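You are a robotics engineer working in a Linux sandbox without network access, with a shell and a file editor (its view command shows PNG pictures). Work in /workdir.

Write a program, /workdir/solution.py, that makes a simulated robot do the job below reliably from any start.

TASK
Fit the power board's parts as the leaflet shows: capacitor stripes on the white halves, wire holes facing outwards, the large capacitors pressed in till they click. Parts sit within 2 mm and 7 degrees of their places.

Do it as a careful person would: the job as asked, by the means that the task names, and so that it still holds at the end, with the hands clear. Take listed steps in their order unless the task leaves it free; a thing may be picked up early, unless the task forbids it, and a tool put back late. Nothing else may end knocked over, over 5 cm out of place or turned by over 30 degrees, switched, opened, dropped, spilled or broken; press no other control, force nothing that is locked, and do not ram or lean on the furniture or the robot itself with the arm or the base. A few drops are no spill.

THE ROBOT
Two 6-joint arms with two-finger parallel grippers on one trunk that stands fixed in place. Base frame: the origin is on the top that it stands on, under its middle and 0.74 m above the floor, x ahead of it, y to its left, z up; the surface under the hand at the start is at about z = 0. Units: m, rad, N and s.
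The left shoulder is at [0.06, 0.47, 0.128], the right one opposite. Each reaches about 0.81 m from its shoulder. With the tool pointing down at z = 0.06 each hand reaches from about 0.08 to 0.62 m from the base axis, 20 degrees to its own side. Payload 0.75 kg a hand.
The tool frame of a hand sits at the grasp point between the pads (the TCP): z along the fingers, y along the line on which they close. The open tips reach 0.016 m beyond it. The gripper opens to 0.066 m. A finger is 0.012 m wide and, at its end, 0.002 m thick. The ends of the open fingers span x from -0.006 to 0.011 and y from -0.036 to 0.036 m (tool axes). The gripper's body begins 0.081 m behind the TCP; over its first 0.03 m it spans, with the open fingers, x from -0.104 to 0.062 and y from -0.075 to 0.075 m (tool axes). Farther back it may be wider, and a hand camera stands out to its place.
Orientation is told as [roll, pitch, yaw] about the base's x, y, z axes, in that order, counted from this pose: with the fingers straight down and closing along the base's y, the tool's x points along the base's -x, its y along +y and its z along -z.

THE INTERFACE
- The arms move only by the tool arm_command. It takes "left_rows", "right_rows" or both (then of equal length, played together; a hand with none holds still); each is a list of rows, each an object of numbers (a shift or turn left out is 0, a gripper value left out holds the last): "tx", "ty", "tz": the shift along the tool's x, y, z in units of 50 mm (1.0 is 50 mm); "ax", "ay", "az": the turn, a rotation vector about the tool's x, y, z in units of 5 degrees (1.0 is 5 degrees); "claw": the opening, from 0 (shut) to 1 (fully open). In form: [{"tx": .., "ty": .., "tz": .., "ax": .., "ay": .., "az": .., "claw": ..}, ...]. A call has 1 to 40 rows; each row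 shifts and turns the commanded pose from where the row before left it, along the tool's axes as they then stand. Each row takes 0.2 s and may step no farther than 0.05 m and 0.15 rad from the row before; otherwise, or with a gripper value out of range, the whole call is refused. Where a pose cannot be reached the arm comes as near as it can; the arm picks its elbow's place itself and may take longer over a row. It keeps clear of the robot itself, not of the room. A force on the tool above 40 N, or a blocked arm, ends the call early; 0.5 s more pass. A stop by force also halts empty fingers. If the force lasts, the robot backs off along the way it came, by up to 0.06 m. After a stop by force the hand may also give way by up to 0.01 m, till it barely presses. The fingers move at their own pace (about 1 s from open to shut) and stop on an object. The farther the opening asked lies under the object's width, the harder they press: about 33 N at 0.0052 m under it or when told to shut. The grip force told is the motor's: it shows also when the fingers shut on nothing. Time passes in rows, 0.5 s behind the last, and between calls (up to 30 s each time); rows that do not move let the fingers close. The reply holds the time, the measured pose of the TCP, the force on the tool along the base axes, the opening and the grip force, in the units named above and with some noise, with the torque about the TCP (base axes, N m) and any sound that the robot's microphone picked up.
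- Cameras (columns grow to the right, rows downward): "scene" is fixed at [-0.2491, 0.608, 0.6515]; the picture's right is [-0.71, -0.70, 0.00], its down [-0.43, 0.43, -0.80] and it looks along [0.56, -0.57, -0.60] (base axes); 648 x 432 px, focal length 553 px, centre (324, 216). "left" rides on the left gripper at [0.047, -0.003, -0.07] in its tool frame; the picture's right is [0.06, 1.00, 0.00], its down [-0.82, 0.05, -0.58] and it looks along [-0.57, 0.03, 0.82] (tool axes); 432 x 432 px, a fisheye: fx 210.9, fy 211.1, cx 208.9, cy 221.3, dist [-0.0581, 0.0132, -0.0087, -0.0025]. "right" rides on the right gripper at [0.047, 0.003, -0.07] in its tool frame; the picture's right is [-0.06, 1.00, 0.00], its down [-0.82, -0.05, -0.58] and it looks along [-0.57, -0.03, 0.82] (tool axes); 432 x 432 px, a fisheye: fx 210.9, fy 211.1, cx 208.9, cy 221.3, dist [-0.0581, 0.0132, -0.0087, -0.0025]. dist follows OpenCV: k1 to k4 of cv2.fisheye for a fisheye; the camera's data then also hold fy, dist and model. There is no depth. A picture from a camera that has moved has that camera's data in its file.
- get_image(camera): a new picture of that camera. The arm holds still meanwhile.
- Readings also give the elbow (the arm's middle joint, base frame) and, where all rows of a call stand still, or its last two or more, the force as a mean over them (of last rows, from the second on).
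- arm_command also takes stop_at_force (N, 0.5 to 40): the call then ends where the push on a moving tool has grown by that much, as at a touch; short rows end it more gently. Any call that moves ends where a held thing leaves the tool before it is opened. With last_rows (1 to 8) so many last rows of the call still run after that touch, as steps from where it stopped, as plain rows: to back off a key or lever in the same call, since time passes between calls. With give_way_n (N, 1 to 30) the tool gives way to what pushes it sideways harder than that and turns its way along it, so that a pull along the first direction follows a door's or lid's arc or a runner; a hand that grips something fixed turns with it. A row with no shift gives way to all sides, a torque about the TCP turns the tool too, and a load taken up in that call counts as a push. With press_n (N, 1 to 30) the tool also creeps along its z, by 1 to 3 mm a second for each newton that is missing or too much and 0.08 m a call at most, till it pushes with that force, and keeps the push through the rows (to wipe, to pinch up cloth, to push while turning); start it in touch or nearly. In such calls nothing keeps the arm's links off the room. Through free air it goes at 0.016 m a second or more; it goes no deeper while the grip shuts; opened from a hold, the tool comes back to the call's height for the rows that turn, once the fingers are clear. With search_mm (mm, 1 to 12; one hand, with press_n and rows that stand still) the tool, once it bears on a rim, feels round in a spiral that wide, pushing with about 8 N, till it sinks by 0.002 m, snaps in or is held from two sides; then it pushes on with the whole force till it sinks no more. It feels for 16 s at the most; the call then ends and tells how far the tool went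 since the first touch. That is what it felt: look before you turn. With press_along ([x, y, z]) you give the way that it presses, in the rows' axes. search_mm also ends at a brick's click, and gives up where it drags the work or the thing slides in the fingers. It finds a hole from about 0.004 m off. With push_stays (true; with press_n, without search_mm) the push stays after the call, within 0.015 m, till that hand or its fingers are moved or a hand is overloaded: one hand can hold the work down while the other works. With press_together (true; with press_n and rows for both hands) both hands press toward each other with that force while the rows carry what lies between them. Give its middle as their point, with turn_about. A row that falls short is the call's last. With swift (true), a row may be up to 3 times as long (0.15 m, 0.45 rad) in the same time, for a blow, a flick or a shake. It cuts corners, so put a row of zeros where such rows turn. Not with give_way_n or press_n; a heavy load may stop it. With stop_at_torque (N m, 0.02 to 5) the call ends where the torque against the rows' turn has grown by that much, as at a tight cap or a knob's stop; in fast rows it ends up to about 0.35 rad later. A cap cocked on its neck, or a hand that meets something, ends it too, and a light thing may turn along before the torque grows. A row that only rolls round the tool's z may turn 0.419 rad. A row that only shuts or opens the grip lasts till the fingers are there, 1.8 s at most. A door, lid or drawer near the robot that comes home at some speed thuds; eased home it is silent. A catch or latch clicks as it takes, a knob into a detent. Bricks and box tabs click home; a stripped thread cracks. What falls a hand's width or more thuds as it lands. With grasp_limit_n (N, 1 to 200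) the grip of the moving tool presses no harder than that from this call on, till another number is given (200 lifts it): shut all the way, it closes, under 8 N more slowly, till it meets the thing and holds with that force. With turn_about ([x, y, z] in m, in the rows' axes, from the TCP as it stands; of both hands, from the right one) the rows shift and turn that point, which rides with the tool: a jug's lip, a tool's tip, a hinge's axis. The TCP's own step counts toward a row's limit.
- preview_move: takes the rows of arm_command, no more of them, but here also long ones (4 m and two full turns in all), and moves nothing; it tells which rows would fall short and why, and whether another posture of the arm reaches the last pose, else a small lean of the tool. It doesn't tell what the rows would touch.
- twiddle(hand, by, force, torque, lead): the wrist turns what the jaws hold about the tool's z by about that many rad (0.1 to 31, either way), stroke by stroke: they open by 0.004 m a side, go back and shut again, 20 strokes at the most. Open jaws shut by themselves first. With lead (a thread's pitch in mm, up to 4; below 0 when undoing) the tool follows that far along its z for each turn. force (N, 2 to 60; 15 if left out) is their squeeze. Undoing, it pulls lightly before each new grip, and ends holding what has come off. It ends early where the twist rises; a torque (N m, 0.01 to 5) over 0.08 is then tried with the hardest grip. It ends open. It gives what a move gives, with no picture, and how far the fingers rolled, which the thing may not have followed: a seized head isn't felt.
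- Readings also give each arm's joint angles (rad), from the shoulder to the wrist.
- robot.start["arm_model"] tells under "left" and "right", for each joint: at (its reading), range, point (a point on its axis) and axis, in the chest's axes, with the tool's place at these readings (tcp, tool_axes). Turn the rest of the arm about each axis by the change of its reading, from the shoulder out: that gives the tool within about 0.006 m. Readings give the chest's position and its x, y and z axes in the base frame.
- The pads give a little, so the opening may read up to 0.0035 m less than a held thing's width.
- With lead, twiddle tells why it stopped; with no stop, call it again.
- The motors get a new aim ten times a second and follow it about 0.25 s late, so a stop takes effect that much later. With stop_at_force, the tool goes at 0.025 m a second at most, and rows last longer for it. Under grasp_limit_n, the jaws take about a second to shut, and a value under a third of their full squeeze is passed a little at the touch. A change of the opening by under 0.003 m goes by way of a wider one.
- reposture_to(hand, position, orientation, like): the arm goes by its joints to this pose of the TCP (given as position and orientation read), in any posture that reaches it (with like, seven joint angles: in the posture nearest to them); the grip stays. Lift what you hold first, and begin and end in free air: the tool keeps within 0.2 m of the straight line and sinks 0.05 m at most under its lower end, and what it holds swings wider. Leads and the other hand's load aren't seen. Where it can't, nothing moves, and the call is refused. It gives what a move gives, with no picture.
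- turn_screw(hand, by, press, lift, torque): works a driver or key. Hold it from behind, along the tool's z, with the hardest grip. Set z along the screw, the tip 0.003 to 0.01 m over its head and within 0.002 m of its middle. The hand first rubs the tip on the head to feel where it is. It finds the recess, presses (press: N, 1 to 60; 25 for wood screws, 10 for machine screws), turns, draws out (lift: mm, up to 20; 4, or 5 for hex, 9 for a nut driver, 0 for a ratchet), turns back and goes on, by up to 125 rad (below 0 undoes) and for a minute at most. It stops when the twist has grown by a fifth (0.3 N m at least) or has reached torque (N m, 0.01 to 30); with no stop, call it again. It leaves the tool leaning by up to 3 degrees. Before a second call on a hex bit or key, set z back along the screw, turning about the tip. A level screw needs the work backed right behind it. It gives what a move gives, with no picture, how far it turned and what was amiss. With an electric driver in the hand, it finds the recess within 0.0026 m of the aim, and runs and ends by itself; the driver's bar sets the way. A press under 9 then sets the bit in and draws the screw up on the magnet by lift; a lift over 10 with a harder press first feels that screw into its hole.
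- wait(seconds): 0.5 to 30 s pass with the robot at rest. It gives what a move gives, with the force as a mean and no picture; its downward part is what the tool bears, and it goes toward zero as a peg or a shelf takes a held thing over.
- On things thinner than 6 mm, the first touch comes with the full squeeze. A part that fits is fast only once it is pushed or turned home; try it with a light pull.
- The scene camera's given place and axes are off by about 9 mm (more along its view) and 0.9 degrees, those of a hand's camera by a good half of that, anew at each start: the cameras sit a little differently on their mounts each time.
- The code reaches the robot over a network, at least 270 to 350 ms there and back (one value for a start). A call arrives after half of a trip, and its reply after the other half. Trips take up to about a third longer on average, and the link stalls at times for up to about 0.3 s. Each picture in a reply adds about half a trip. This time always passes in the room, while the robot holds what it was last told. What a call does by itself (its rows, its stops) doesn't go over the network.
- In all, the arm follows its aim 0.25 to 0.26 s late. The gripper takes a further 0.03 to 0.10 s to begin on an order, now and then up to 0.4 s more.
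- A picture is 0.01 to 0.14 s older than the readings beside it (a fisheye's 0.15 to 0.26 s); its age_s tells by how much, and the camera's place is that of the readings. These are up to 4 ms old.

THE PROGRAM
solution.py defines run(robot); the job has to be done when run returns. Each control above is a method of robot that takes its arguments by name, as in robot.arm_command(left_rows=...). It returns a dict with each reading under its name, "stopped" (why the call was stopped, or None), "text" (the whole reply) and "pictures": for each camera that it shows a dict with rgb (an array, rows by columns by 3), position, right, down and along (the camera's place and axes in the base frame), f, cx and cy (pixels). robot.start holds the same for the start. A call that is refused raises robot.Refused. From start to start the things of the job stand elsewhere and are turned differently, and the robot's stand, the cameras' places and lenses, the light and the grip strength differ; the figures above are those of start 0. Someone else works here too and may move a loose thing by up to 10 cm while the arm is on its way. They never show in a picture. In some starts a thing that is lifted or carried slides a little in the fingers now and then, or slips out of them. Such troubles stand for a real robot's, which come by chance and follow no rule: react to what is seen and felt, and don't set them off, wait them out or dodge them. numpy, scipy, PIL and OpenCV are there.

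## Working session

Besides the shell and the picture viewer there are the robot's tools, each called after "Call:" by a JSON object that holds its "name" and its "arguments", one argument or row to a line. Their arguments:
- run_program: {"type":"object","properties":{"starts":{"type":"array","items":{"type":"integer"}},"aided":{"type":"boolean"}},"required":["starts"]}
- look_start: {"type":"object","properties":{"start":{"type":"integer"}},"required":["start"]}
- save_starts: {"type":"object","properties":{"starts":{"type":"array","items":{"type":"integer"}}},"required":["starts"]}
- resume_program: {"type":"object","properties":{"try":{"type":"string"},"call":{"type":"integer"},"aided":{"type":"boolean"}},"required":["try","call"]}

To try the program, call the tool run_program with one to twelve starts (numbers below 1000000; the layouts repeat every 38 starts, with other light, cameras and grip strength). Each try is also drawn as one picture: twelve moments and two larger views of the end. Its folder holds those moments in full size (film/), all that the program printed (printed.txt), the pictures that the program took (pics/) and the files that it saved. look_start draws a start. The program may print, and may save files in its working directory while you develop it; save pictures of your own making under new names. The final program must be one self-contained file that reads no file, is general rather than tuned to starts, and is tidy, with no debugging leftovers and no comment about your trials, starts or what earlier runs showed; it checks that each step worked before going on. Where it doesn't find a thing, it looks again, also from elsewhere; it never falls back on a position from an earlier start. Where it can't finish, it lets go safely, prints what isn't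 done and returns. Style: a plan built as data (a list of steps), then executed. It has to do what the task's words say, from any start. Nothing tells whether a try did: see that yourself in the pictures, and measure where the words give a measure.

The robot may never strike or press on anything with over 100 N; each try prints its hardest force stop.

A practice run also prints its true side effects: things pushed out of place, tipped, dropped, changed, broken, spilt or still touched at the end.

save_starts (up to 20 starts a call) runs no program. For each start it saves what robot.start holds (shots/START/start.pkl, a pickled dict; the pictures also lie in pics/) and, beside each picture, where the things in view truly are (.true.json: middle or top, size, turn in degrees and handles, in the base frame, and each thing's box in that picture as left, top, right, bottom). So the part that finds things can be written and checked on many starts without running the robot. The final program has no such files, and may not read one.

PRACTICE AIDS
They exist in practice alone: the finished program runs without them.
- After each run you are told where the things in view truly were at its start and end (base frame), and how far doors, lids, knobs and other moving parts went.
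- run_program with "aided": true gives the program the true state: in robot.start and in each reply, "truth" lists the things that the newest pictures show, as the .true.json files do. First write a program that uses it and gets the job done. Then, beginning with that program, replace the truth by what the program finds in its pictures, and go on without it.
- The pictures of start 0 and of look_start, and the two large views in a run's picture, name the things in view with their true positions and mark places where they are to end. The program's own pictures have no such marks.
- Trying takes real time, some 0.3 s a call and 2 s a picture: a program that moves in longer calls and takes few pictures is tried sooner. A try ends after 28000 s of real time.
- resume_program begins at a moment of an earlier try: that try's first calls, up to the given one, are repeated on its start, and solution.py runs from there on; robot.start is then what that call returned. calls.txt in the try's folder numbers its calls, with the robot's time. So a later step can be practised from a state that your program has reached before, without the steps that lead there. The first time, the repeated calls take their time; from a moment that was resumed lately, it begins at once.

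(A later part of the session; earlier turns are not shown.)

```bash
cd /workdir; wc -l src/*.py dev/*.py
```

```text
    99 src/10_geometry.py
    90 src/15_solids.py
   106 src/20_view.py
   119 src/30_kinematics.py
   181 src/35_arm.py
    55 src/37_travel.py
   189 src/40_board.py
    46 src/41_pattern.py
   221 src/45_models.py
    60 src/46_kinds.py
   272 src/47_fit.py
   173 src/50_survey.py
   117 src/60_cell.py
   191 src/62_bench.py
   170 src/65_grasps.py
   218 src/70_handling.py
    98 src/72_blocks.py
   147 src/75_fitting.py
   128 src/80_job.py
    11 dev/b1.py
    15 dev/b2.py
    48 dev/base.py
    26 dev/cam.py
    20 dev/cols.py
    32 dev/d1.py
    70 dev/dims.py
    12 dev/dry.py
    21 dev/e1.py
    37 dev/e2.py
    45 dev/e3.py
    38 dev/e4.py
    86 dev/e5.py
    50 dev/e6.py
    49 dev/e7.py
    48 dev/e8.py
    54 dev/e9.py
     8 dev/ed.py
    14 dev/f1.py
    43 dev/f2.py
    10 dev/g0.py
    21 dev/g1.py
    24 dev/g2.py
     9 dev/g3.py
    13 dev/g4.py
    12 dev/g5.py
    10 dev/g6.py
    10 dev/h1.py
    13 dev/h2.py
    22 dev/hooks.py
    34 dev/j1.py
    28 dev/kin.py
    91 dev/lib.py
    23 dev/pre.py
    15 dev/rec.py
    19 dev/s1.py
    20 dev/s2.py
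    18 dev/s3.py
     7 dev/s4.py
     6 dev/s5.py
    14 dev/t.py
    20 dev/t1.py
     8 dev/t2.py
    10 dev/t3.py
    46 dev/t4.py
    27 dev/t5.py
    42 dev/t6.py
    25 dev/t7.py
     7 dev/t8.py
    13 dev/t9.py
     7 dev/u1.py
     5 dev/u2.py
    19 dev/u3.py
     6 dev/v1.py
    22 dev/v2.py
     9 dev/v3.py
     7 dev/v4.py
    18 dev/v5.py
    11 dev/v6.py
     7 dev/v7.py
    11 dev/v8.py
    26 dev/w1.py
    15 dev/w10.py
    23 dev/w2.py
     8 dev/w3.py
    12 dev/w4.py
    11 dev/w5.py
     2 dev/w6.py
     5 dev/w7.py
     9 dev/w8.py
    14 dev/w9.py
    25 dev/x1.py
    10 dev/x2.py
    19 dev/x3.py
    50 dev/xh.py
  4375 total
```

```bash
cd /workdir; cat src/10_*.py src/15_*.py src/20_*.py
```

```text
import itertools
from collections.abc import Callable
from contextlib import suppress
from dataclasses import dataclass
from functools import cached_property, lru_cache

import cv2
import numpy as np
from scipy.optimize import least_squares
from scipy.sparse import csr_array
from scipy.spatial import cKDTree

MM = 1e-3
DEG = np.pi / 180
UP = np.array([0.0, 0.0, 1.0])


# ---------------------------------------------------------------- geometry

def rx(a):
    c, s = np.cos(a), np.sin(a)
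    return np.array([[1, 0, 0], [0, c, -s], [0, s, c]])


def ry(a):
    c, s = np.cos(a), np.sin(a)
    return np.array([[c, 0, s], [0, 1, 0], [-s, 0, c]])


def rz(a):
    c, s = np.cos(a), np.sin(a)
    return np.array([[c, -s, 0], [s, c, 0], [0, 0, 1]])


def turn(vector):
    """The rotation matrix of a rotation vector."""
    return cv2.Rodrigues(np.array(vector, float))[0]


def rotvec(R):
    """The rotation vector of a rotation matrix."""
    v = np.array([R[2, 1] - R[1, 2], R[0, 2] - R[2, 0], R[1, 0] - R[0, 1]]) / 2
    s, c = np.linalg.norm(v), (np.trace(R) - 1) / 2
    if s > 1e-6:
        return v * (np.arctan2(s, c) / s)
    return v if c > 0 else cv2.Rodrigues(np.array(R, float))[0].ravel()


def pose(R=None, p=(0, 0, 0)):
    M = np.eye(4)
    if R is not None:
        M[:3, :3] = R
    M[:3, 3] = p
    return M


def shift(x=0.0, y=0.0, z=0.0):
    return pose(None, (x, y, z))


def inverse(M):
    return pose(M[:3, :3].T, -M[:3, :3].T @ M[:3, 3])


def from_twist(x):
    """The pose of six numbers: a rotation vector and a shift."""
    return pose(turn(x[:3]), x[3:6])


def to_twist(M):
    return np.concatenate([rotvec(M[:3, :3]), M[:3, 3]])


def moved(M, points):
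    return np.asarray(points) @ M[:3, :3].T + M[:3, 3]


def unit(v):
    return v / np.maximum(np.linalg.norm(v, axis=-1, keepdims=True), 1e-12)


def blend(A, B, t):
    """The pose at the share t of the straight way from A to B."""
    R = A[:3, :3] @ turn(t * rotvec(A[:3, :3].T @ B[:3, :3]))
    return pose(R, A[:3, 3] * (1 - t) + B[:3, 3] * t)


def apart(A, B):
    """Distance and angle between two poses."""
    return np.linalg.norm(A[:3, 3] - B[:3, 3]), np.linalg.norm(rotvec(A[:3, :3].T @ B[:3, :3]))


DOWN = np.diag([-1.0, 1.0, -1.0])


def pointing(yaw=0.0, pitch=0.0, roll=0.0):
    """A tool orientation, counted from the fingers pointing straight down."""
    return rz(yaw) @ ry(pitch) @ rx(roll) @ DOWN


# ---------------------------------------------------------------- solids

class Solids:
    """Convex bodies, each given by its corners and its faces' outward normals."""

    FAR = 0.06

    def __init__(self, corners=np.zeros((0, 16, 3)), normals=np.zeros((0, 10, 3))):
        self.corners, self.normals = corners, normals

    def __add__(self, other):
        return Solids(np.concatenate([self.corners, other.corners]), np.concatenate([self.normals, other.normals]))

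    def __getitem__(self, index):
        return Solids(self.corners[index], self.normals[index])

    def at(self, M):
        return Solids(moved(M, self.corners), self.normals @ M[:3, :3].T)

    @cached_property
    def bounds(self):
        return self.corners.min(1), self.corners.max(1)

    @cached_property
    def offsets(self):
        return (self.normals @ self.corners.transpose(0, 2, 1)).max(2)

    def gap(self, other):
        """The least room between these bodies and those, never overrated; below 0 they overlap."""
        (low, high), (other_low, other_high) = self.bounds, other.bounds
        room = np.maximum(low[:, None] - other_high, other_low - high[:, None]).max(2)
        i, j = np.nonzero(room < self.FAR)
        if not len(i):
            return self.FAR
        room = room[i, j]
        for a, m, b, n in ((self, i, other, j), (other, j, self, i)):
            beyond = (a.normals[m] @ b.corners[n].transpose(0, 2, 1)).min(2) - a.offsets[m]
            room = np.maximum(room, beyond.max(1))
        return min(room.min(), self.FAR)

    def in_cone(self, eye, along, slope):
        """Those of the bodies that may show in a cone of sight."""
        low, high = self.bounds
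        way, radius = (low + high) / 2 - eye, np.linalg.norm(high - low, axis=1) / 2
        ahead = way @ along
        return self[np.linalg.norm(way - ahead[:, None] * along, axis=1) < ahead * slope + radius * np.hypot(1, slope)]

    def first_hit(self, eye, directions):
        """How far rays from the eye go till they meet a body."""
        first = np.full(len(directions), np.inf)
        for normals, offsets in zip(self.normals, self.offsets):
            slope = normals @ directions.T
            ahead = (offsets - normals @ eye)[:, None] / np.where(abs(slope) < 1e-9, 1e-9, slope)
            enter, leave = np.where(slope <= -1e-9, ahead, 0).max(0), np.where(slope > -1e-9, ahead, np.inf).min(0)
            first = np.where(enter < leave, np.minimum(enter, first), first)
        return first


def prism(bottom, top):
    """The body between two polygons of four or eight corners (mm)."""
    bottom, top = np.array(bottom) * MM, np.array(top) * MM
    corners = np.vstack([bottom, top])
    sides = np.cross(np.roll(top, 1, 0) - bottom, np.roll(bottom, 1, 0) - top)
    ends = [np.cross(p[len(p) // 2] - p[0], p[-1] - p[1]) for p in (bottom, top)]
    normals = unit(np.vstack([sides, *ends]))
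    on_faces = np.vstack([(bottom + top) / 2, bottom.mean(0), top.mean(0)])
    normals *= np.sign(((on_faces - corners.mean(0)) * normals).sum(1))[:, None]
    return Solids(np.resize(corners, (1, 16, 3)), np.resize(normals, (1, 10, 3)))


def rectangle(x, y, z):
    return [(x[0], y[0], z), (x[1], y[0], z), (x[1], y[1], z), (x[0], y[1], z)]


def box(x, y, z):
    """A box from its spans in mm."""
    return prism(rectangle(x, y, z[0]), rectangle(x, y, z[1]))


def column(radius, z):
    """An eight-sided body round a cylinder on the z axis (mm)."""
    angles = (np.arange(8) + 0.5) * np.pi / 4
    ring = np.c_[np.cos(angles), np.sin(angles), 0 * angles] * radius * 1.05
    return prism(ring + UP * z[0], ring + UP * z[1])


def together(solids):
    return sum(solids, Solids())


# ---------------------------------------------------------------- pictures

class View:
    """A picture with its lens and its camera's pose."""

    WIDEST = 1.35
    CIRCLE = 205

    def __init__(self, data):
        self.rgb = np.asarray(data["rgb"], np.uint8)
        self.focal = np.array([data["f"], data.get("fy", data["f"])])
        self.centre = np.array([data["cx"], data["cy"]])
        self.dist = np.array(data["dist"]) if data.get("model") == "fisheye" else None
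        u, _, v = np.linalg.svd(np.array([data["right"], data["down"], data["along"]]).T)
        self.told = pose(u @ v, data["position"])
        self.pose = self.told
        self.arm = None
        self.joints = None
        self.blockers, self.clear = Solids(), None

    @cached_property
    def grey(self):
        """The colour of the bare table in this picture."""
        pixels = self.rgb[::5, ::5].reshape(-1, 3) + 1.0
        plain = (np.ptp(np.log(pixels), axis=1) < 0.15) & (pixels[:, 1] > 70)
        return np.median(pixels[plain], 0) if plain.sum() > 50 else np.full(3, 140.0)

    def _bent(self, t):
        u, k = t * t, self.dist
        return t * (1 + u * (k[0] + u * (k[1] + u * (k[2] + u * k[3]))))

    def pixels(self, points, camera=None):
        camera = self.pose if camera is None else camera
        X = (points - camera[:3, 3]) @ camera[:3, :3]
        if self.dist is None:
            return X[..., :2] / np.maximum(X[..., 2:], 1e-6) * self.focal + self.centre
        r = np.maximum(np.hypot(X[..., 0], X[..., 1]), 1e-12)
        bent = self._bent(np.minimum(np.arctan2(r, X[..., 2]), self.WIDEST))
        return X[..., :2] * (bent / r)[..., None] * self.focal + self.centre

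    def rays(self, uv, camera=None):
        camera = self.pose if camera is None else camera
        m = (np.asarray(uv, float) - self.centre) / self.focal
        r = np.maximum(np.hypot(m[..., 0], m[..., 1]), 1e-12)
        if self.dist is None:
            t = np.arctan(r)
        else:
            table = np.linspace(0, self.WIDEST, 400)
            t = np.interp(r, self._bent(table), table)
        local = np.concatenate([m * (np.sin(t) / r)[..., None], np.cos(t)[..., None]], -1)
        return local @ camera[:3, :3].T

    def shows(self, uv):
        """Whether these pixels lie in the picture and inside the lens' circle."""
        inside = ((uv > 2) & (uv < np.array(self.rgb.shape[1::-1]) - 3)).all(-1)
        return inside if self.dist is None else inside & (np.linalg.norm(uv - self.centre, axis=-1) < self.CIRCLE)

    def block(self, solids):
        """Adds things that block the sight."""
        self.blockers, self.clear = self.blockers + solids, None

    def worth(self, points):
        """How good this picture is for points on the table: best from near by and from above, and unblocked."""
        if self.clear is None:
            uv = np.stack(np.meshgrid(*(np.arange(0, n, 4) + 1.5 for n in self.rgb.shape[1::-1])), -1)
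            tall = self.blockers[self.blockers.bounds[1][:, 2] > 0.035]
            free = np.isinf(tall.first_hit(self.pose[:3, 3], self.rays(uv).reshape(-1, 3))).reshape(uv.shape[:2])
            self.clear = cv2.erode((free & self.shows(uv)).astype(np.float32), np.ones((5, 5)))
        way = points - self.pose[:3, 3]
        squared = (way * way).sum(-1)
        return sample(self.clear, (self.pixels(points) - 1.5) / 4) * way[..., 2] ** 4 / squared ** 3 * (squared < 0.42 ** 2)

    def flat(self, plane, reach, scale, blockers=Solids()):
        """A rectangle of a plane, redrawn at so many pixels to a millimetre: its colours, and where it is in sight."""
        xs, ys = (np.arange(-round(r * scale), round(r * scale) + 1) / scale for r in reach)
        points = moved(plane, np.stack(np.broadcast_arrays(xs, ys[:, None], 0.0), -1) * MM)
        uv, step = self.pixels(points), max(1, round(2 * scale))
        ways = points[::step, ::step] - self.pose[:3, 3]
        depth = (self.blockers + blockers).first_hit(self.pose[:3, 3], unit(ways).reshape(-1, 3)).reshape(ways.shape[:2])
        free = cv2.erode(np.float32(depth > np.linalg.norm(ways, axis=-1) - 0.003), np.ones((3, 3)))
        free = cv2.resize(free, uv.shape[1::-1], interpolation=cv2.INTER_NEAREST) * self.shows(uv)
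        return sample(self.rgb.astype(np.float32), uv) / self.grey.astype(np.float32), free


def detail(values, seen):
    """The fine pattern of a picture that is only partly in sight."""
    fine, coarse = (cv2.GaussianBlur(values * seen, (0, 0), blur) / (cv2.GaussianBlur(seen, (0, 0), blur) + 1e-4)
                    for blur in (1.2, 5))
    return (fine - coarse) * (seen > 0)


def agreement(a, b):
    """How alike two patterns are, up to 1."""
    return (a * b).sum() / np.sqrt((a * a).sum() * (b * b).sum() + 1e-12)


def sample(image, uv):
    """The image's values at an array of pixel places."""
    flat = np.asarray(uv, np.float32).reshape(-1, 2)
    n = len(flat)
    grid = np.zeros((max(1, -(-n // 1024)) * 1024, 2), np.float32)
    grid[:n] = flat
    values = cv2.remap(image, grid.reshape(-1, 1024, 2), None, cv2.INTER_LINEAR)
    return values.reshape((-1,) + image.shape[2:])[:n].reshape(uv.shape[:-1] + image.shape[2:])
```

```bash
cd /workdir; cat src/30_*.py src/35_*.py src/37_*.py
```

```text
# ---------------------------------------------------------------- kinematics

SIDE = {"left": 1.0, "right": -1.0}
ELBOW_OFFSET, UPPER_ARM, FOREARM, HAND = 0.05955, 0.3, 0.3, 0.19974
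JOINT_LOW = np.array([-3.054, -1.815, 0.035, -3.054, -1.833, -3.054])
JOINT_HIGH = np.array([3.054, 1.222, 3.107, 3.054, 2.199, 3.054])
EASY_LOW = np.array([-1.5, -1.2, 0.42, -2.6, 0.25, -2.96])
EASY_HIGH = np.array([2.2, 1.17, 3.0, 2.6, 2.13, 2.96])

# A finger's cross sections from its tip back: z, span in x and span in y from its pad (mm).
FINGER = [(16, (0, 10), (0, 2)), (0, (-6, 12), (0.5, 7.5)), (-35, (-22, 17), (2, 20)),
          (-52, (-30, 30), (3, 25)), (-80, (-27, 27), (3, 25))]
PALM = (box((-34, 34), (-75, 75), (-112, -77)) + box((30, 62), (-15, 15), (-118, -64))
        + box((-112, -30), (-24, 24), (-142, -86)) + column(42, (-225, -110)))
FOREARM_BODY = column(36, (-35, 310))
UPPER_ARM_BODY = box((-30, 30), (-35, 35), (0, 270)) + box((-30, 100), (-48, 48), (255, 335))
BASE_BODY = column(100, (-128, -112)) + column(68, (-112, 30)) + box((-200, -60), (-50, 50), (-128, -80))
FINGER_BODY = together(prism(rectangle(x0, y0, z0), rectangle(x1, y1, z1))
                       for (z0, x0, y0), (z1, x1, y1) in zip(FINGER, FINGER[1:]))
PAD = np.array([0.004, 0.0, 0.009])


def fingers(opening):
    one = FINGER_BODY.at(shift(y=opening / 2))
    return one + one.at(np.diag([1.0, -1, 1, 1]))


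def hand(opening):
    return fingers(opening) + PALM


class Kinematics:
    """One arm's joints and tool, as its motors tell them and as they truly lie."""

    SPREAD = np.repeat([0.02, 0.003, 0.04, 0.04, 0.012, 0.005, 0.004], 3)

    def __init__(self, side, start):
        self.side, self.sign = side, -SIDE[side]
        model = start["arm_model"][side]
        chest = np.array(start["chest position"])
        self.shoulder = chest + model["point"][1]
        self.base = BASE_BODY.at(shift(*self.shoulder))
        tool = self.nominal(np.array(model["at"])[[0, 1, 3, 4, 5, 6]])
        self.told_mount = inverse(tool) @ View(start["pictures"][side]).told
        self.set_errors(np.zeros(len(self.SPREAD)))

    def set_errors(self, x):
        """Takes the errors of the stand (6), the joints (6), the camera's mount (6) and sag (3)."""
        self.errors = x
        self.stand = shift(*self.shoulder) @ from_twist(x[:6]) @ shift(*-self.shoulder)
        self.mount = self.told_mount @ from_twist(x[12:18])

    def chain(self, q):
        """The nominal poses of the tool, the forearm and the upper arm."""
        upper = rz(self.sign * q[0]) @ ry(q[1])
        elbow = self.shoulder + upper @ [ELBOW_OFFSET, 0, UPPER_ARM]
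        fore = upper @ ry(q[2])
        wrist = elbow + fore[:, 2] * FOREARM
        R = fore @ rz(self.sign * q[3]) @ ry(q[4]) @ rz(self.sign * q[5])
        return pose(R, wrist + R[:, 2] * HAND), pose(fore, elbow), pose(upper, self.shoulder)

    def nominal(self, q):
        return self.chain(q)[0]

    def nominal_joints(self, tool):
        """The joints for a nominal tool pose, or None beyond the arm's length."""
        w = tool[:3, 3] - tool[:3, 2] * HAND - self.shoulder
        upper, bend = np.hypot(ELBOW_OFFSET, UPPER_ARM), np.arctan2(ELBOW_OFFSET, UPPER_ARM)
        c = (w @ w - upper ** 2 - FOREARM ** 2) / (2 * upper * FOREARM)
        if abs(c) > 1:
            return None
        waist, elbow = np.arctan2(w[1], w[0]), np.arccos(c)
        lift = np.arctan2(np.hypot(w[0], w[1]), w[2])
        lift -= np.arctan2(FOREARM * np.sin(elbow), upper + FOREARM * c)
        X = (rz(waist) @ ry(lift + elbow)).T @ tool[:3, :3]
        return np.array([self.sign * waist, lift - bend, elbow + bend,
                         self.sign * np.arctan2(X[1, 2], X[0, 2]),
                         np.arccos(np.clip(X[2, 2], -1, 1)),
                         self.sign * np.arctan2(X[2, 1], -X[2, 0])])

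    @staticmethod
    def load(q):
        """The moments of the arm's weight on the shoulder, the elbow and the wrist, roughly."""
        fore = q[1] + q[2]
        wrist = np.sin(fore) * np.cos(q[4]) + np.cos(fore) * np.sin(q[4]) * np.cos(q[3])
        return np.array([np.sin(q[1] + 0.2) + 0.6 * np.sin(fore), np.sin(fore), wrist])

    def joint_errors(self, q):
        """How far the links lie from the motors' angles."""
        errors = self.errors[6:12].copy()
        errors[[1, 2, 4]] += self.errors[18:21] * self.load(q)
        return errors

    def tool(self, q):
        return self.stand @ self.nominal(q + self.joint_errors(q))

    def camera(self, q):
        return self.tool(q) @ self.mount

    def joints(self, tool):
        """The motors' angles that bring the tool truly to this pose, or None."""
        q = self.nominal_joints(inverse(self.stand) @ tool)
        if q is None:
            return None
        q = q - self.joint_errors(q - self.errors[6:12])
        q[5] = (q[5] + np.pi) % (2 * np.pi) - np.pi
        return q

    def reach(self, tool):
        """Like joints, but only well within the joints' ranges and clear of straight postures."""
        q = self.joints(tool)
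        return q if q is not None and np.all(q > EASY_LOW) and np.all(q < EASY_HIGH) else None

    def bodies(self, q, carried):
        """What the tool carries, with the forearm, and apart from them the upper arm."""
        tool, fore, upper = (self.stand @ M for M in self.chain(q + self.joint_errors(q)))
        return carried.at(tool) + FOREARM_BODY.at(fore), UPPER_ARM_BODY.at(upper)



# ---------------------------------------------------------------- motion

FULL_OPENING = 0.066
ROW_SHIFT, ROW_TURN = 0.048, 0.145
STILL = {"tx": 0.0}


class Trouble(Exception):
    """A step did not work out."""


class Arm(Kinematics):
    """Drives one arm. The aims lead the motors by as much as friction and weight hold them back."""

    FRICTION = np.array([0.002, 0.012, 0.008, 0.0035, 0.003, 0.003])
    SCATTER = np.array([0.0017, 0.003, 0.003, 0.0025, 0.0025, 0.0025])
    STIFFNESS = np.array([43, 265, 227, 14, 37, 14])
    SAG = np.array([0.0, 0.010, 0.0, 0.0, 0.0, 0.0])

    def __init__(self, side, robot):
        super().__init__(side, robot.start)
        self.robot, self.bias, self.clicked = robot, np.zeros(6), False
        self.read(robot.start)
        self.take_aim(self.at)

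    def read(self, reply):
        roll, pitch, yaw = reply[self.side + "_orientation"]
        self.at = self.nominal_joints(pose(pointing(yaw, pitch, roll), reply[self.side + "_position"]))
        self.opening = reply[self.side + "_grip_width"]
        self.clicked |= "snap" in str(reply.get("heard"))
        self.reply = reply

    def take_aim(self, guess):
        """Sets the aim to where the arm is, so that later rows count from a known pose. Else it is guessed."""
        told = {key: self.reply[f"{self.side}_{key}"] for key in ("position", "orientation")}
        try:
            reply = self.robot.reposture_to(hand=self.side, like=self.reply[self.side + "_joint angles"], **told)
        except self.robot.Refused:
            self.aim, self.aim_guessed = guess, True
            return
        self.aim, self.aim_guessed = self.at, False
        self.read(reply)

    def here(self):
        return self.tool(self.at)

    def look(self):
        view = View(self.robot.get_image(camera=self.side)["pictures"][self.side])
        self.at = self.nominal_joints(view.told @ inverse(self.told_mount))
        view.arm, view.joints = self, self.at
        view.pose = self.camera(self.at)
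        return view

    def rows(self, aims):
        """The rows that take the aim through these joint angles."""
        rows, before = [], self.nominal(self.aim)
        for q in aims:
            goal = self.nominal(q)
            distance, angle = apart(before, goal)
            count = int(max(distance / ROW_SHIFT, angle / ROW_TURN)) + 1
            for after in [blend(before, goal, (i + 1) / count) for i in range(count)]:
                step = to_twist(inverse(before) @ after) / np.repeat([5 * DEG, 0.05], 3)
                rows.append(dict(zip(("ax", "ay", "az", "tx", "ty", "tz"), step.tolist())))
                before = after
            self.aim = q
        return rows

    def send(self, rows, **options):
        for i in range(0, len(rows), 40):
            self.read(self.robot.arm_command(**{self.side + "_rows": rows[i:i + 40]}, **options))
            stopped = self.reply["stopped"]
            if stopped:
                self.take_aim(self.at)
                raise Trouble(f"the {self.side} arm was stopped: {stopped}")

    def lead(self, q):
        """How far the aim lies from a posture in which the arm rests without strain."""
        return self.bias - self.SAG * self.load(q)[0]

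    def rise(self, q, tip=np.eye(4)):
        """How fast each joint lifts the tool, or a frame that rides on it."""
        heights = np.array([(self.tool(q + d) @ tip)[2, 3] for d in np.eye(7, 6) * 1e-5])
        return (heights[:6] - heights[6]) / 1e-5

    def follow(self, path, opening=None, rest=0, free=True, push=0.0, **options):
        """Moves the motors along a path of joint angles, through free air or pushing down with a force.

        A joint that is not to move keeps its aim.
        """
        aims, aim, before, asked = [], self.aim, self.at, np.zeros(6, bool)
        for q in path:
            moving = abs(q - before) > 0.0005
            lead = self.lead(q) + self.FRICTION * np.sign(q - before)
            if push:
                lead -= push * self.rise(q) / self.STIFFNESS
            aim, before = np.where(moving, q + lead, aim), np.where(moving, q, before)
            aims.append(aim)
            asked |= moving
        rows = self.rows(aims) + [STILL] * rest
        if opening is not None:
            rows[0]["claw"] = min(opening / FULL_OPENING, 1.0)
        self.send(rows, **options)
        if free:
            distance, angle = apart(self.nominal(before), self.nominal(self.at))
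            if distance > 0.018 or angle > 7 * DEG:
                self.take_aim(self.aim + self.at - before)
                raise Trouble(f"the {self.side} arm fell short of its aim")
            self.bias = np.clip(self.bias + 0.5 * asked * np.clip(before - self.at, -0.008, 0.008), -0.025, 0.025)

    def sink(self, tip, height):
        """Lowers a frame on the tool by the shoulder alone, which keeps it steadiest, to a height or onto a stop."""
        step = np.zeros(6)
        step[1] = (height - (self.here() @ tip)[2, 3]) / self.rise(self.at, tip)[1]
        self.follow([self.at + step], rest=1, free=False)

    def bear(self, force, tip=np.eye(4)):
        """Presses a frame on the tool straight down with a force (N), and in no other way."""
        rise = self.rise(self.at, tip)
        friction = self.FRICTION * np.sign(rise) * (abs(rise) > 0.1) * (force > 0)
        self.send(self.rows([self.at + self.lead(self.at) - friction - force * rise / self.STIFFNESS]) + [STILL] * 2)

    def grip(self, opening):
        self.send([{"claw": min(opening / FULL_OPENING, 1.0)}])

    def correction(self, goal, tip, tolerance, loose=()):
        """The miss of a frame that rides on the tool, in tolerances, and the joint steps that mend it best.

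        Every joint that moves adds scatter, so as few move as need be. Loose joints are left to a later move.
        """
        def miss(q):
            now = self.tool(q) @ tip
            return np.r_[rotvec(goal[:3, :3] @ now[:3, :3].T), goal[:3, 3] - now[:3, 3]] / tolerance

        error = miss(self.at)
        J = np.stack([(error - miss(self.at + d)) / 1e-5 for d in np.eye(6) * 1e-5], 1)
        options = []
        for chosen in itertools.product((False, True), repeat=6):
            used = np.array(chosen)
            if used[list(loose)].all():
                step = np.zeros(6)
                step[used] = np.linalg.lstsq(J[:, used], error, rcond=None)[0]
                left = np.linalg.norm(error - J @ step)
                step[list(loose)], used[list(loose)] = 0, False
                options.append((np.hypot(left, np.linalg.norm((J * self.SCATTER)[:, used])), step))
        return options[0][0], min(options[1:], key=lambda option: option[0])[1]

    def settle(self, goal, tolerance, tip=np.eye(4), loose=(), tries=2):
        """Brings the tool, or a frame that rides on it, to a pose near by. Tells the miss in tolerances."""
        miss, step = self.correction(goal, tip, tolerance, loose)
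        for _ in range(tries):
            if miss > 1:
                self.follow([self.at + step], rest=1)
                miss, step = self.correction(goal, tip, tolerance, loose)
        return miss

    def joint_line(self, start, goal, pace=0.88):
        """Joint angles from start to goal, a row apart."""
        tools = [self.nominal(start + (goal - start) * t) for t in np.linspace(0, 1, 9)]
        steps = np.array([apart(a, b) for a, b in zip(tools, tools[1:])]) / [ROW_SHIFT, ROW_TURN]
        count = int(8 * steps.max() / pace) + 1
        return [start + (goal - start) * (i + 1) / count for i in range(count)]

    def move(self, tools, step=0.012, **options):
        """Moves the tool in straight lines through these poses."""
        path = [self.at]
        for start, goal in zip([self.here()] + tools, tools):
            distance, angle = apart(start, goal)
            count = int(max(distance / step, angle / 0.12)) + 1
            for i in range(count):
                q = self.joints(blend(start, goal, (i + 1) / count))
                if q is None or np.any(q < JOINT_LOW) or np.any(q > JOINT_HIGH) or abs(q - path[-1]).max() > 1:
                    raise Trouble(f"the {self.side} arm does not reach far enough")
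                path.append(q)
        self.follow(path[1:], **options)


def within(degrees, sideways, height):
    """A tolerance for Arm.settle, from degrees and millimetres."""
    return np.array([degrees * DEG] * 3 + [sideways * MM] * 2 + [height * MM])

# ---------------------------------------------------------------- ways through the room

TABLE = box((-1500, 1500), (-1500, 1500), (-300, 0))
POST = column(52, (0, 85)) + prism(rectangle((-30, 30), (-30, 30), 60), rectangle((-190, -110), (-40, 40), 560))
ROOMY = 0.02


def effort(a, b):
    """How long the way between two postures is, roughly in seconds."""
    return np.linalg.norm((b - a) * [2, 2, 1.5, 0.8, 1, 0.8])


def clearance(arm, q, carried, obstacles):
    """The room that an arm in this posture has to the obstacles and to itself."""
    front, upper = arm.bodies(q, carried)
    return min(front.gap(obstacles), front[:-1].gap(upper + arm.base))


def is_clear(arm, stops, carried, obstacles):
    """Whether the way through these postures keeps its distance, which may shrink towards its ends."""
    way = [stops[0]] + [q for a, b in zip(stops, stops[1:]) for q in arm.joint_line(a, b, 0.4)]
    first, last = (clearance(arm, q, carried, obstacles) - MM for q in (way[0], way[-1]))
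    order = np.random.default_rng(0).permutation(len(way))
    return all(clearance(arm, way[i], carried, obstacles)
               > min(ROOMY, first + 0.003 * i, last + 0.003 * (len(way) - 1 - i)) for i in order)


def ways_out(arm, q):
    """Postures that lie above or behind a posture."""
    tool = arm.tool(q)
    poses = [shift(z=up) @ tool for up in (0.04, 0.09, 0.16)] + [tool @ shift(z=-back) for back in (0.05, 0.12)]
    raised = [q - [0, lift, 0, 0, 0, 0] for lift in (0.15, 0.35) if q[1] - lift > EASY_LOW[1]]
    return [p for p in map(arm.reach, poses) if p is not None] + raised


def find_way(arm, goal, carried, obstacles):
    """A clear way from the arm's posture to another, as postures a row apart, or None."""
    def length(stops):
        return sum(effort(a, b) + 0.03 for a, b in zip(stops, stops[1:]))

    outs = [[]] + [[q] for q in ways_out(arm, arm.at)]
    ins = [[]] + [[q] for q in ways_out(arm, goal)]
    options = sorted(([arm.at, *a, *b, goal] for a in outs for b in ins), key=length)
    rng = np.random.default_rng(0)
    detours = []
    for stops in options * 4:
        middle = (arm.at + goal) / 2 + rng.normal(size=6) * [0.3, 0.25, 0.25, 0.3, 0.3, 0.8] - [0, 0.3, 0, 0, 0, 0]
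        half = len(stops) // 2
        detours.append([*stops[:half], np.clip(middle, EASY_LOW, EASY_HIGH), *stops[half:]])
    for stops in options + sorted(detours, key=length):
        if is_clear(arm, stops, carried, obstacles):
            return [q for a, b in zip(stops, stops[1:]) for q in arm.joint_line(a, b)]
    return None
```

```bash
cd /workdir; cat src/40_*.py src/41_*.py src/46_*.py
```

```text
# ---------------------------------------------------------------- the board

BOARD_TOP = 0.022

# Each part's pins, in mm from its middle, in its own axes.
PINS = {
    "film capacitor": [(-11.1, 0), (11.1, 0)],
    "buzzer": [(-3.8, 0), (3.8, 0)],
    "screw terminal": [(-7.62, 0), (0, 0), (7.62, 0)],
    "choke": [(-5, 0), (5, 0)],
    "small capacitor": [(-3.75, 0), (3.75, 0)],
    "power relay": [(-3.78, 11), (3.78, 11), (0, -11)],
    "transformer": [(-12.5, -10), (-12.5, 10), (12.5, -5), (12.5, 5)],
    "heat sink": [(-13.4, 0), (-5.45, -4), (0, -4), (5.45, -4), (13.4, 0)],
    "large capacitor": [(-5, 0), (5, 0)],
}

# The leaflet, in its order: part, place on the board (mm) and turn (degrees). A capacitor's
# stripe is on its +x, a terminal's wire holes on its -y, a relay's bar on its +y.
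LEAFLET = [
    ("film capacitor", -72, -14, 0),
    ("buzzer", 82, 0, 0),
    ("screw terminal", -80, -52, 0),
    ("screw terminal", -38, -52, 0),
    ("choke", -26, -4, 0),
    ("small capacitor", 12, 0, 90),
    ("small capacitor", 48, 0, -90),
    ("power relay", 2, -42, 0),
    ("power relay", 38, -42, 0),
    ("power relay", 74, -42, 0),
    ("transformer", -70, 32, 0),
    ("heat sink", 72, 42, 0),
    ("large capacitor", -16, 40, 0),
    ("large capacitor", 26, 40, 0),
]


def pin_points(name):
    return np.array([(x, y, 0) for x, y in PINS[name]]) * MM


def place_pose(x, y, degrees):
    return pose(rz(degrees * DEG), (x * MM, y * MM, 0))


HOLES = np.vstack([moved(place_pose(*place), pin_points(name)) for name, *place in LEAFLET])


def board_guesses(view):
    """Poses of green patches on the table that have about the board's size, the likeliest first."""
    step = 0.003
    xs, ys = np.arange(-0.05, 0.7, step), np.arange(-0.5, 0.5, step)
    grid = np.stack(np.broadcast_arrays(xs, ys[:, None], BOARD_TOP), -1)
    red, green, blue = np.moveaxis(sample(view.rgb.astype(np.float32), view.pixels(grid)), -1, 0)
    mask = ((green > 1.2 * red + 5) & (green > 1.1 * blue + 5)).astype(np.uint8)
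    mask = cv2.morphologyEx(cv2.morphologyEx(mask, cv2.MORPH_CLOSE, np.ones((3, 3))), cv2.MORPH_OPEN, np.ones((3, 3)))
    guesses = []
    for outline in cv2.findContours(mask, cv2.RETR_EXTERNAL, cv2.CHAIN_APPROX_SIMPLE)[0]:
        (x, y), (length, width), angle = cv2.minAreaRect(outline)
        if length < width:
            length, width, angle = width, length, angle + 90
        misfit = np.hypot(length * step - 0.2, width * step - 0.13)
        if misfit < 0.07:
            middle = (xs[0] + x * step, ys[0] + y * step, BOARD_TOP)
            guesses += [(misfit, pose(rz((angle % 180 - half) * DEG), middle)) for half in (180, 0)]
    return [M for _, M in sorted(guesses, key=lambda guess: guess[0])]


def hole_candidates(view, camera, scale, reach):
    """Points of the board's plane that look like the holes' golden rings, for a camera's pose in the board's frame."""
    xs, ys = (np.arange(-r, r, 1 / scale) for r in reach)
    plane = np.stack([*np.meshgrid(xs, ys), np.zeros((len(ys), len(xs)))], -1) * MM
    flat = sample(view.rgb.astype(np.float32), view.pixels(plane, camera))
    flat /= view.grey.astype(np.float32)
    g = np.arange(-5 * scale, 5 * scale + 1) / scale
    r = np.hypot(*np.meshgrid(g, g))
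    core, ring, around = (np.exp(-((r - radius) / 0.75) ** 2) for radius in (0, 1.7, 3.4))
    core, ring, around = (kernel / kernel.sum() for kernel in (core, ring, around))
    gold = cv2.filter2D(flat @ np.float32([2, 1, -3]), -1, ring - around)
    score = gold + cv2.filter2D(flat[..., 0], -1, ring - core)
    peak = (score == cv2.dilate(score, np.ones((4 * scale + 1,) * 2))) & (gold > 0.08)
    i, j = np.nonzero(peak[1:-1, 1:-1])
    best = np.argsort(-score[i + 1, j + 1])[:80]
    i, j = i[best] + 1, j[best] + 1

    def between(before, after):
        return (before - after) / np.minimum(before - 2 * score[i, j] + after, -1e-9) / 2 / scale

    x = xs[j] + between(score[i, j - 1], score[i, j + 1])
    y = ys[i] + between(score[i - 1, j], score[i + 1, j])
    return np.c_[x, y, 0 * x] * MM


def fit_camera(view, camera, points, uv):
    """The camera's pose that shows these points at these pixels, and the fit's information."""
    for _ in range(6):
        now = view.pixels(points, camera)
        J = np.stack([(view.pixels(points, camera @ from_twist(d)) - now).ravel() / 1e-6
                      for d in np.eye(6) * 1e-6], 1)
        miss = np.linalg.norm(uv - now, axis=1)
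        weight = np.repeat(1 / (1 + (miss / max(0.25, 2 * np.median(miss))) ** 2), 2)
        information = J.T @ (J * weight[:, None]) + np.eye(6)
        camera = camera @ from_twist(np.linalg.solve(information, J.T @ (weight * (uv - now).ravel())))
    return camera, information / 0.15 ** 2


def match_holes(view, camera, found, guess, tolerances):
    """Pairs holes with candidates ever more tightly. Gives the camera, information and count."""
    uv, information, count = view.pixels(found, camera), None, 0
    for tolerance in tolerances:
        distance, index = cKDTree(found).query(guess)
        paired = distance < tolerance * MM
        count = paired.sum()
        if count < 7:
            return camera, None, 0
        camera, information = fit_camera(view, camera, HOLES[paired], uv[index[paired]])
        d = view.rays(uv, camera)
        found, guess = camera[:3, 3] - d * (camera[2, 3] / d[:, 2:]), HOLES
    return camera, information, count


def register_board(view, camera, doubt):
    """The camera's pose in the board's frame, from a guess that is off by up to doubt (m)."""
    if doubt > 0.002:
        found = hole_candidates(view, camera, 2, np.array([100, 65]) + doubt / MM)
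        if len(found) < 7:
            return camera, None, 0
        tree, options = cKDTree(found), []
        wide = doubt > 0.015
        for angle in np.arange(-12, 13, 2) * DEG if wide else (-2 * DEG, 0, 2 * DEG):
            for size in (0.88, 0.92, 0.96, 1, 1.04, 1.08, 1.13) if wide else (0.96, 1, 1.04):
                pattern = size * HOLES @ rz(angle).T
                moves = (found[:, None] - pattern).reshape(-1, 3)
                moves = moves[np.linalg.norm(moves, axis=1) < doubt]
                if len(moves):
                    votes = cKDTree(moves).query_ball_point(moves, 0.0025, return_length=True)
                    guess = pattern + moves[votes.argmax()]
                    options.append((np.exp(-(tree.query(guess)[0] / 0.0025) ** 2).sum(), guess))
        options.sort(key=lambda option: -option[0])
        tried = [match_holes(view, camera, found, guess, (3.5, 3, 2.5, 2, 1.2, 0.8))
                 for _, guess in options[:6]]
        camera, information, count = max(tried, key=lambda t: t[2], default=(camera, None, 0))
        if not count:
            return camera, None, 0
    found = hole_candidates(view, camera, 3, (95, 60))
    return match_holes(view, camera, found, HOLES, (2, 1, 0.7))


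class Calibration:
    """Finds the board's pose and both arms' errors from the hand cameras' views of the board."""

    UNSTEADY = np.diag(np.repeat([0.001, 0.0002], 3) ** 2)

    def __init__(self, arms, board):
        self.arms, self.board, self.sightings = arms, board, []

    def add(self, view, doubt, least=17):
        camera, information, count = register_board(view, inverse(self.board) @ view.pose, doubt)
        if count < least:
            return False
        root = np.linalg.cholesky(np.linalg.inv(np.linalg.inv(information) + self.UNSTEADY)).T
        self.sightings.append((view, inverse(camera), root))
        self.solve()
        return True

    def solve(self):
        def misses(x):
            self._set(x)
            back = inverse(self.board)
            seen = [root @ to_twist(from_board @ back @ view.arm.camera(view.joints))
                    for view, from_board, root in self.sightings]
            return np.concatenate(seen + [arm.errors / arm.SPREAD for arm in self.arms])

        yaw = rotvec(self.board[:3, :3])[2]
        x = np.concatenate([[*self.board[:2, 3], yaw]] + [arm.errors for arm in self.arms])
        self._set(least_squares(misses, x, loss="soft_l1", f_scale=2.5, x_scale=0.01, max_nfev=12, ftol=1e-4).x)

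    def views(self):
        """The pictures of the board, each with the camera's pose that its holes tell."""
        for view, from_board, _ in self.sightings:
            view.pose = self.board @ inverse(from_board)
        return [view for view, _, _ in self.sightings]

    def _set(self, x):
        self.board = pose(rz(x[2]), (x[0], x[1], BOARD_TOP))
        for arm, errors in zip(self.arms, np.split(x[3:], len(self.arms))):
            arm.set_errors(errors.copy())



class BoardPattern:
    """The board's green pattern from above, by which it is found again when parts hide its holes."""

    REACH = np.array([94, 74])
    SCALES = (0.4, 1.0, 2.0)

    def __init__(self, views, board):
        self.patterns = {}
        for scale in self.SCALES:
            greens, weights = np.swapaxes([self.green(view, board, self.REACH, scale) for view in views], 0, 1)
            weights *= np.float32([view.worth(board[None, :3, 3])[0] + 5 for view in views])[:, None, None]
            seen = np.float32(weights.sum(0) > 0)
            self.patterns[scale] = detail((greens * weights).sum(0) / (weights.sum(0) + 1e-6), seen)

    @staticmethod
    def green(view, board, reach, scale, blockers=Solids()):
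        rgb, seen = view.flat(board, reach, scale, blockers)
        return (rgb[..., 1] - rgb[..., 0]) / (rgb[..., 1] + rgb[..., 0] + 0.15), seen

    def refine(self, view, board, blockers):
        """The board's pose near a guess, and how well the picture agrees with it."""
        x = np.zeros(3)
        for scale in (1.0, 1.0, 2.0, 2.0):
            green, seen = self.green(view, board @ pose(rz(x[2]), (x[0], x[1], 0)), self.REACH, scale, blockers)
            now, known = detail(green, seen), self.patterns[scale] * seen
            gx, gy = (g * seen * scale / MM for g in slopes(self.patterns[scale]))
            xs, ys = ((np.arange(n) - n // 2) / scale * MM for n in now.shape[::-1])
            J = np.stack([gx, gy, gy * xs - gx * ys[:, None]], -1).reshape(-1, 3)
            miss = (known - now * np.sqrt((known * known).sum() / ((now * now).sum() + 1e-9))).ravel()
            weighted = J.T / (1 + (miss / 0.05) ** 2) / 0.4 ** 2
            doubt = np.array([0.001, 0.001, 0.01])
            x += np.linalg.solve(weighted @ J + np.diag(doubt ** -2), weighted @ miss - x / doubt ** 2)
        return board @ pose(rz(x[2]), (x[0], x[1], 0)), agreement(now, known)

    def search(self, view, board, blockers):
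        """Like refine, for a board that may have been moved a long way."""
        for scale, doubt, angles in ((0.4, 130, np.arange(-45, 46, 3)), (1.0, 5, np.arange(-3, 4))):
            options = []
            for turned in (board @ pose(rz(angle * DEG)) for angle in angles):
                now = detail(*self.green(view, turned, self.REACH + doubt, scale, blockers))
                _, score, _, place = cv2.minMaxLoc(cv2.matchTemplate(now, self.patterns[scale], cv2.TM_CCORR))
                options.append((score, turned @ shift(*(np.array(place) / scale - doubt) * MM)))
            board = max(options, key=lambda option: option[0])[1]
        return self.refine(view, board, blockers)

UNPOLARISED = ("film capacitor", "buzzer", "choke")


class Kind:
    """One sort of part. Its frame lies in the middle of its underside, with the pins along -z."""

    def __init__(self, name):
        self.name, self.pins = name, pin_points(name)
        self.model = MODELS[name].pins(PINS[name])
        self.round = not self.model.boxes
        self.turns = (0, 180) if name in UNPOLARISED else (0,)
        corners = np.array([[(-r, r), (-r, r), z] for r, *z in self.model.drums] + self.model.boxes)
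        low, high = corners[..., 0].min(0), corners[..., 1].max(0)
        self.size, self.middle = (high - low) * MM, (high + low) / 2 * MM
        self.radius = np.linalg.norm(self.size) / 2
        self.shoulder = self.size[2] if self.round else self.model.boxes[0][2, 1] * MM
        spans = [(self.pins[:, i].min() / MM - 0.7, self.pins[:, i].max() / MM + 0.7) for i in (0, 1)]
        self.body = column(high[0], (0, high[2])) if self.round else box(*zip(low, high))
        self.solids = self.body + box(*spans, (-PIN_LENGTH, 0))

    def lowest(self, R):
        """How far the part reaches below its middle in each of these turns."""
        up = R[:, 2]
        reach = abs(up) @ self.size / 2
        if self.round:
            reach = np.hypot(up[:, 0], up[:, 1]) * self.size[0] / 2 + abs(up[:, 2]) * self.size[2] / 2
        return np.maximum(reach, (up @ (self.middle + UP * PIN_LENGTH * MM - self.pins).T).max(1))


KINDS = {name: Kind(name) for name in MODELS}


class Part:
    """A part with its pose: in the room, or in the tool frame of the arm that holds it."""

    def __init__(self, kind, pose):
        self.kind, self.pose, self.odds = kind, pose, {kind.name: 1.0}
        self.holder, self.fitted = None, False
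        self.width, self.measured, self.passes, self.troubles = 0.0, False, 0, 0

    @property
    def loose(self):
        return not self.holder and not self.fitted

    @property
    def foot(self):
        """The height of its lowest point."""
        return self.centre[2] - self.kind.lowest(self.pose[None, :3, :3])[0]

    @property
    def certainty(self):
        return self.odds[self.kind.name]

    @property
    def centre(self):
        return moved(self.pose, self.kind.middle)

    def solids(self):
        return self.kind.solids.at(self.pose)
```

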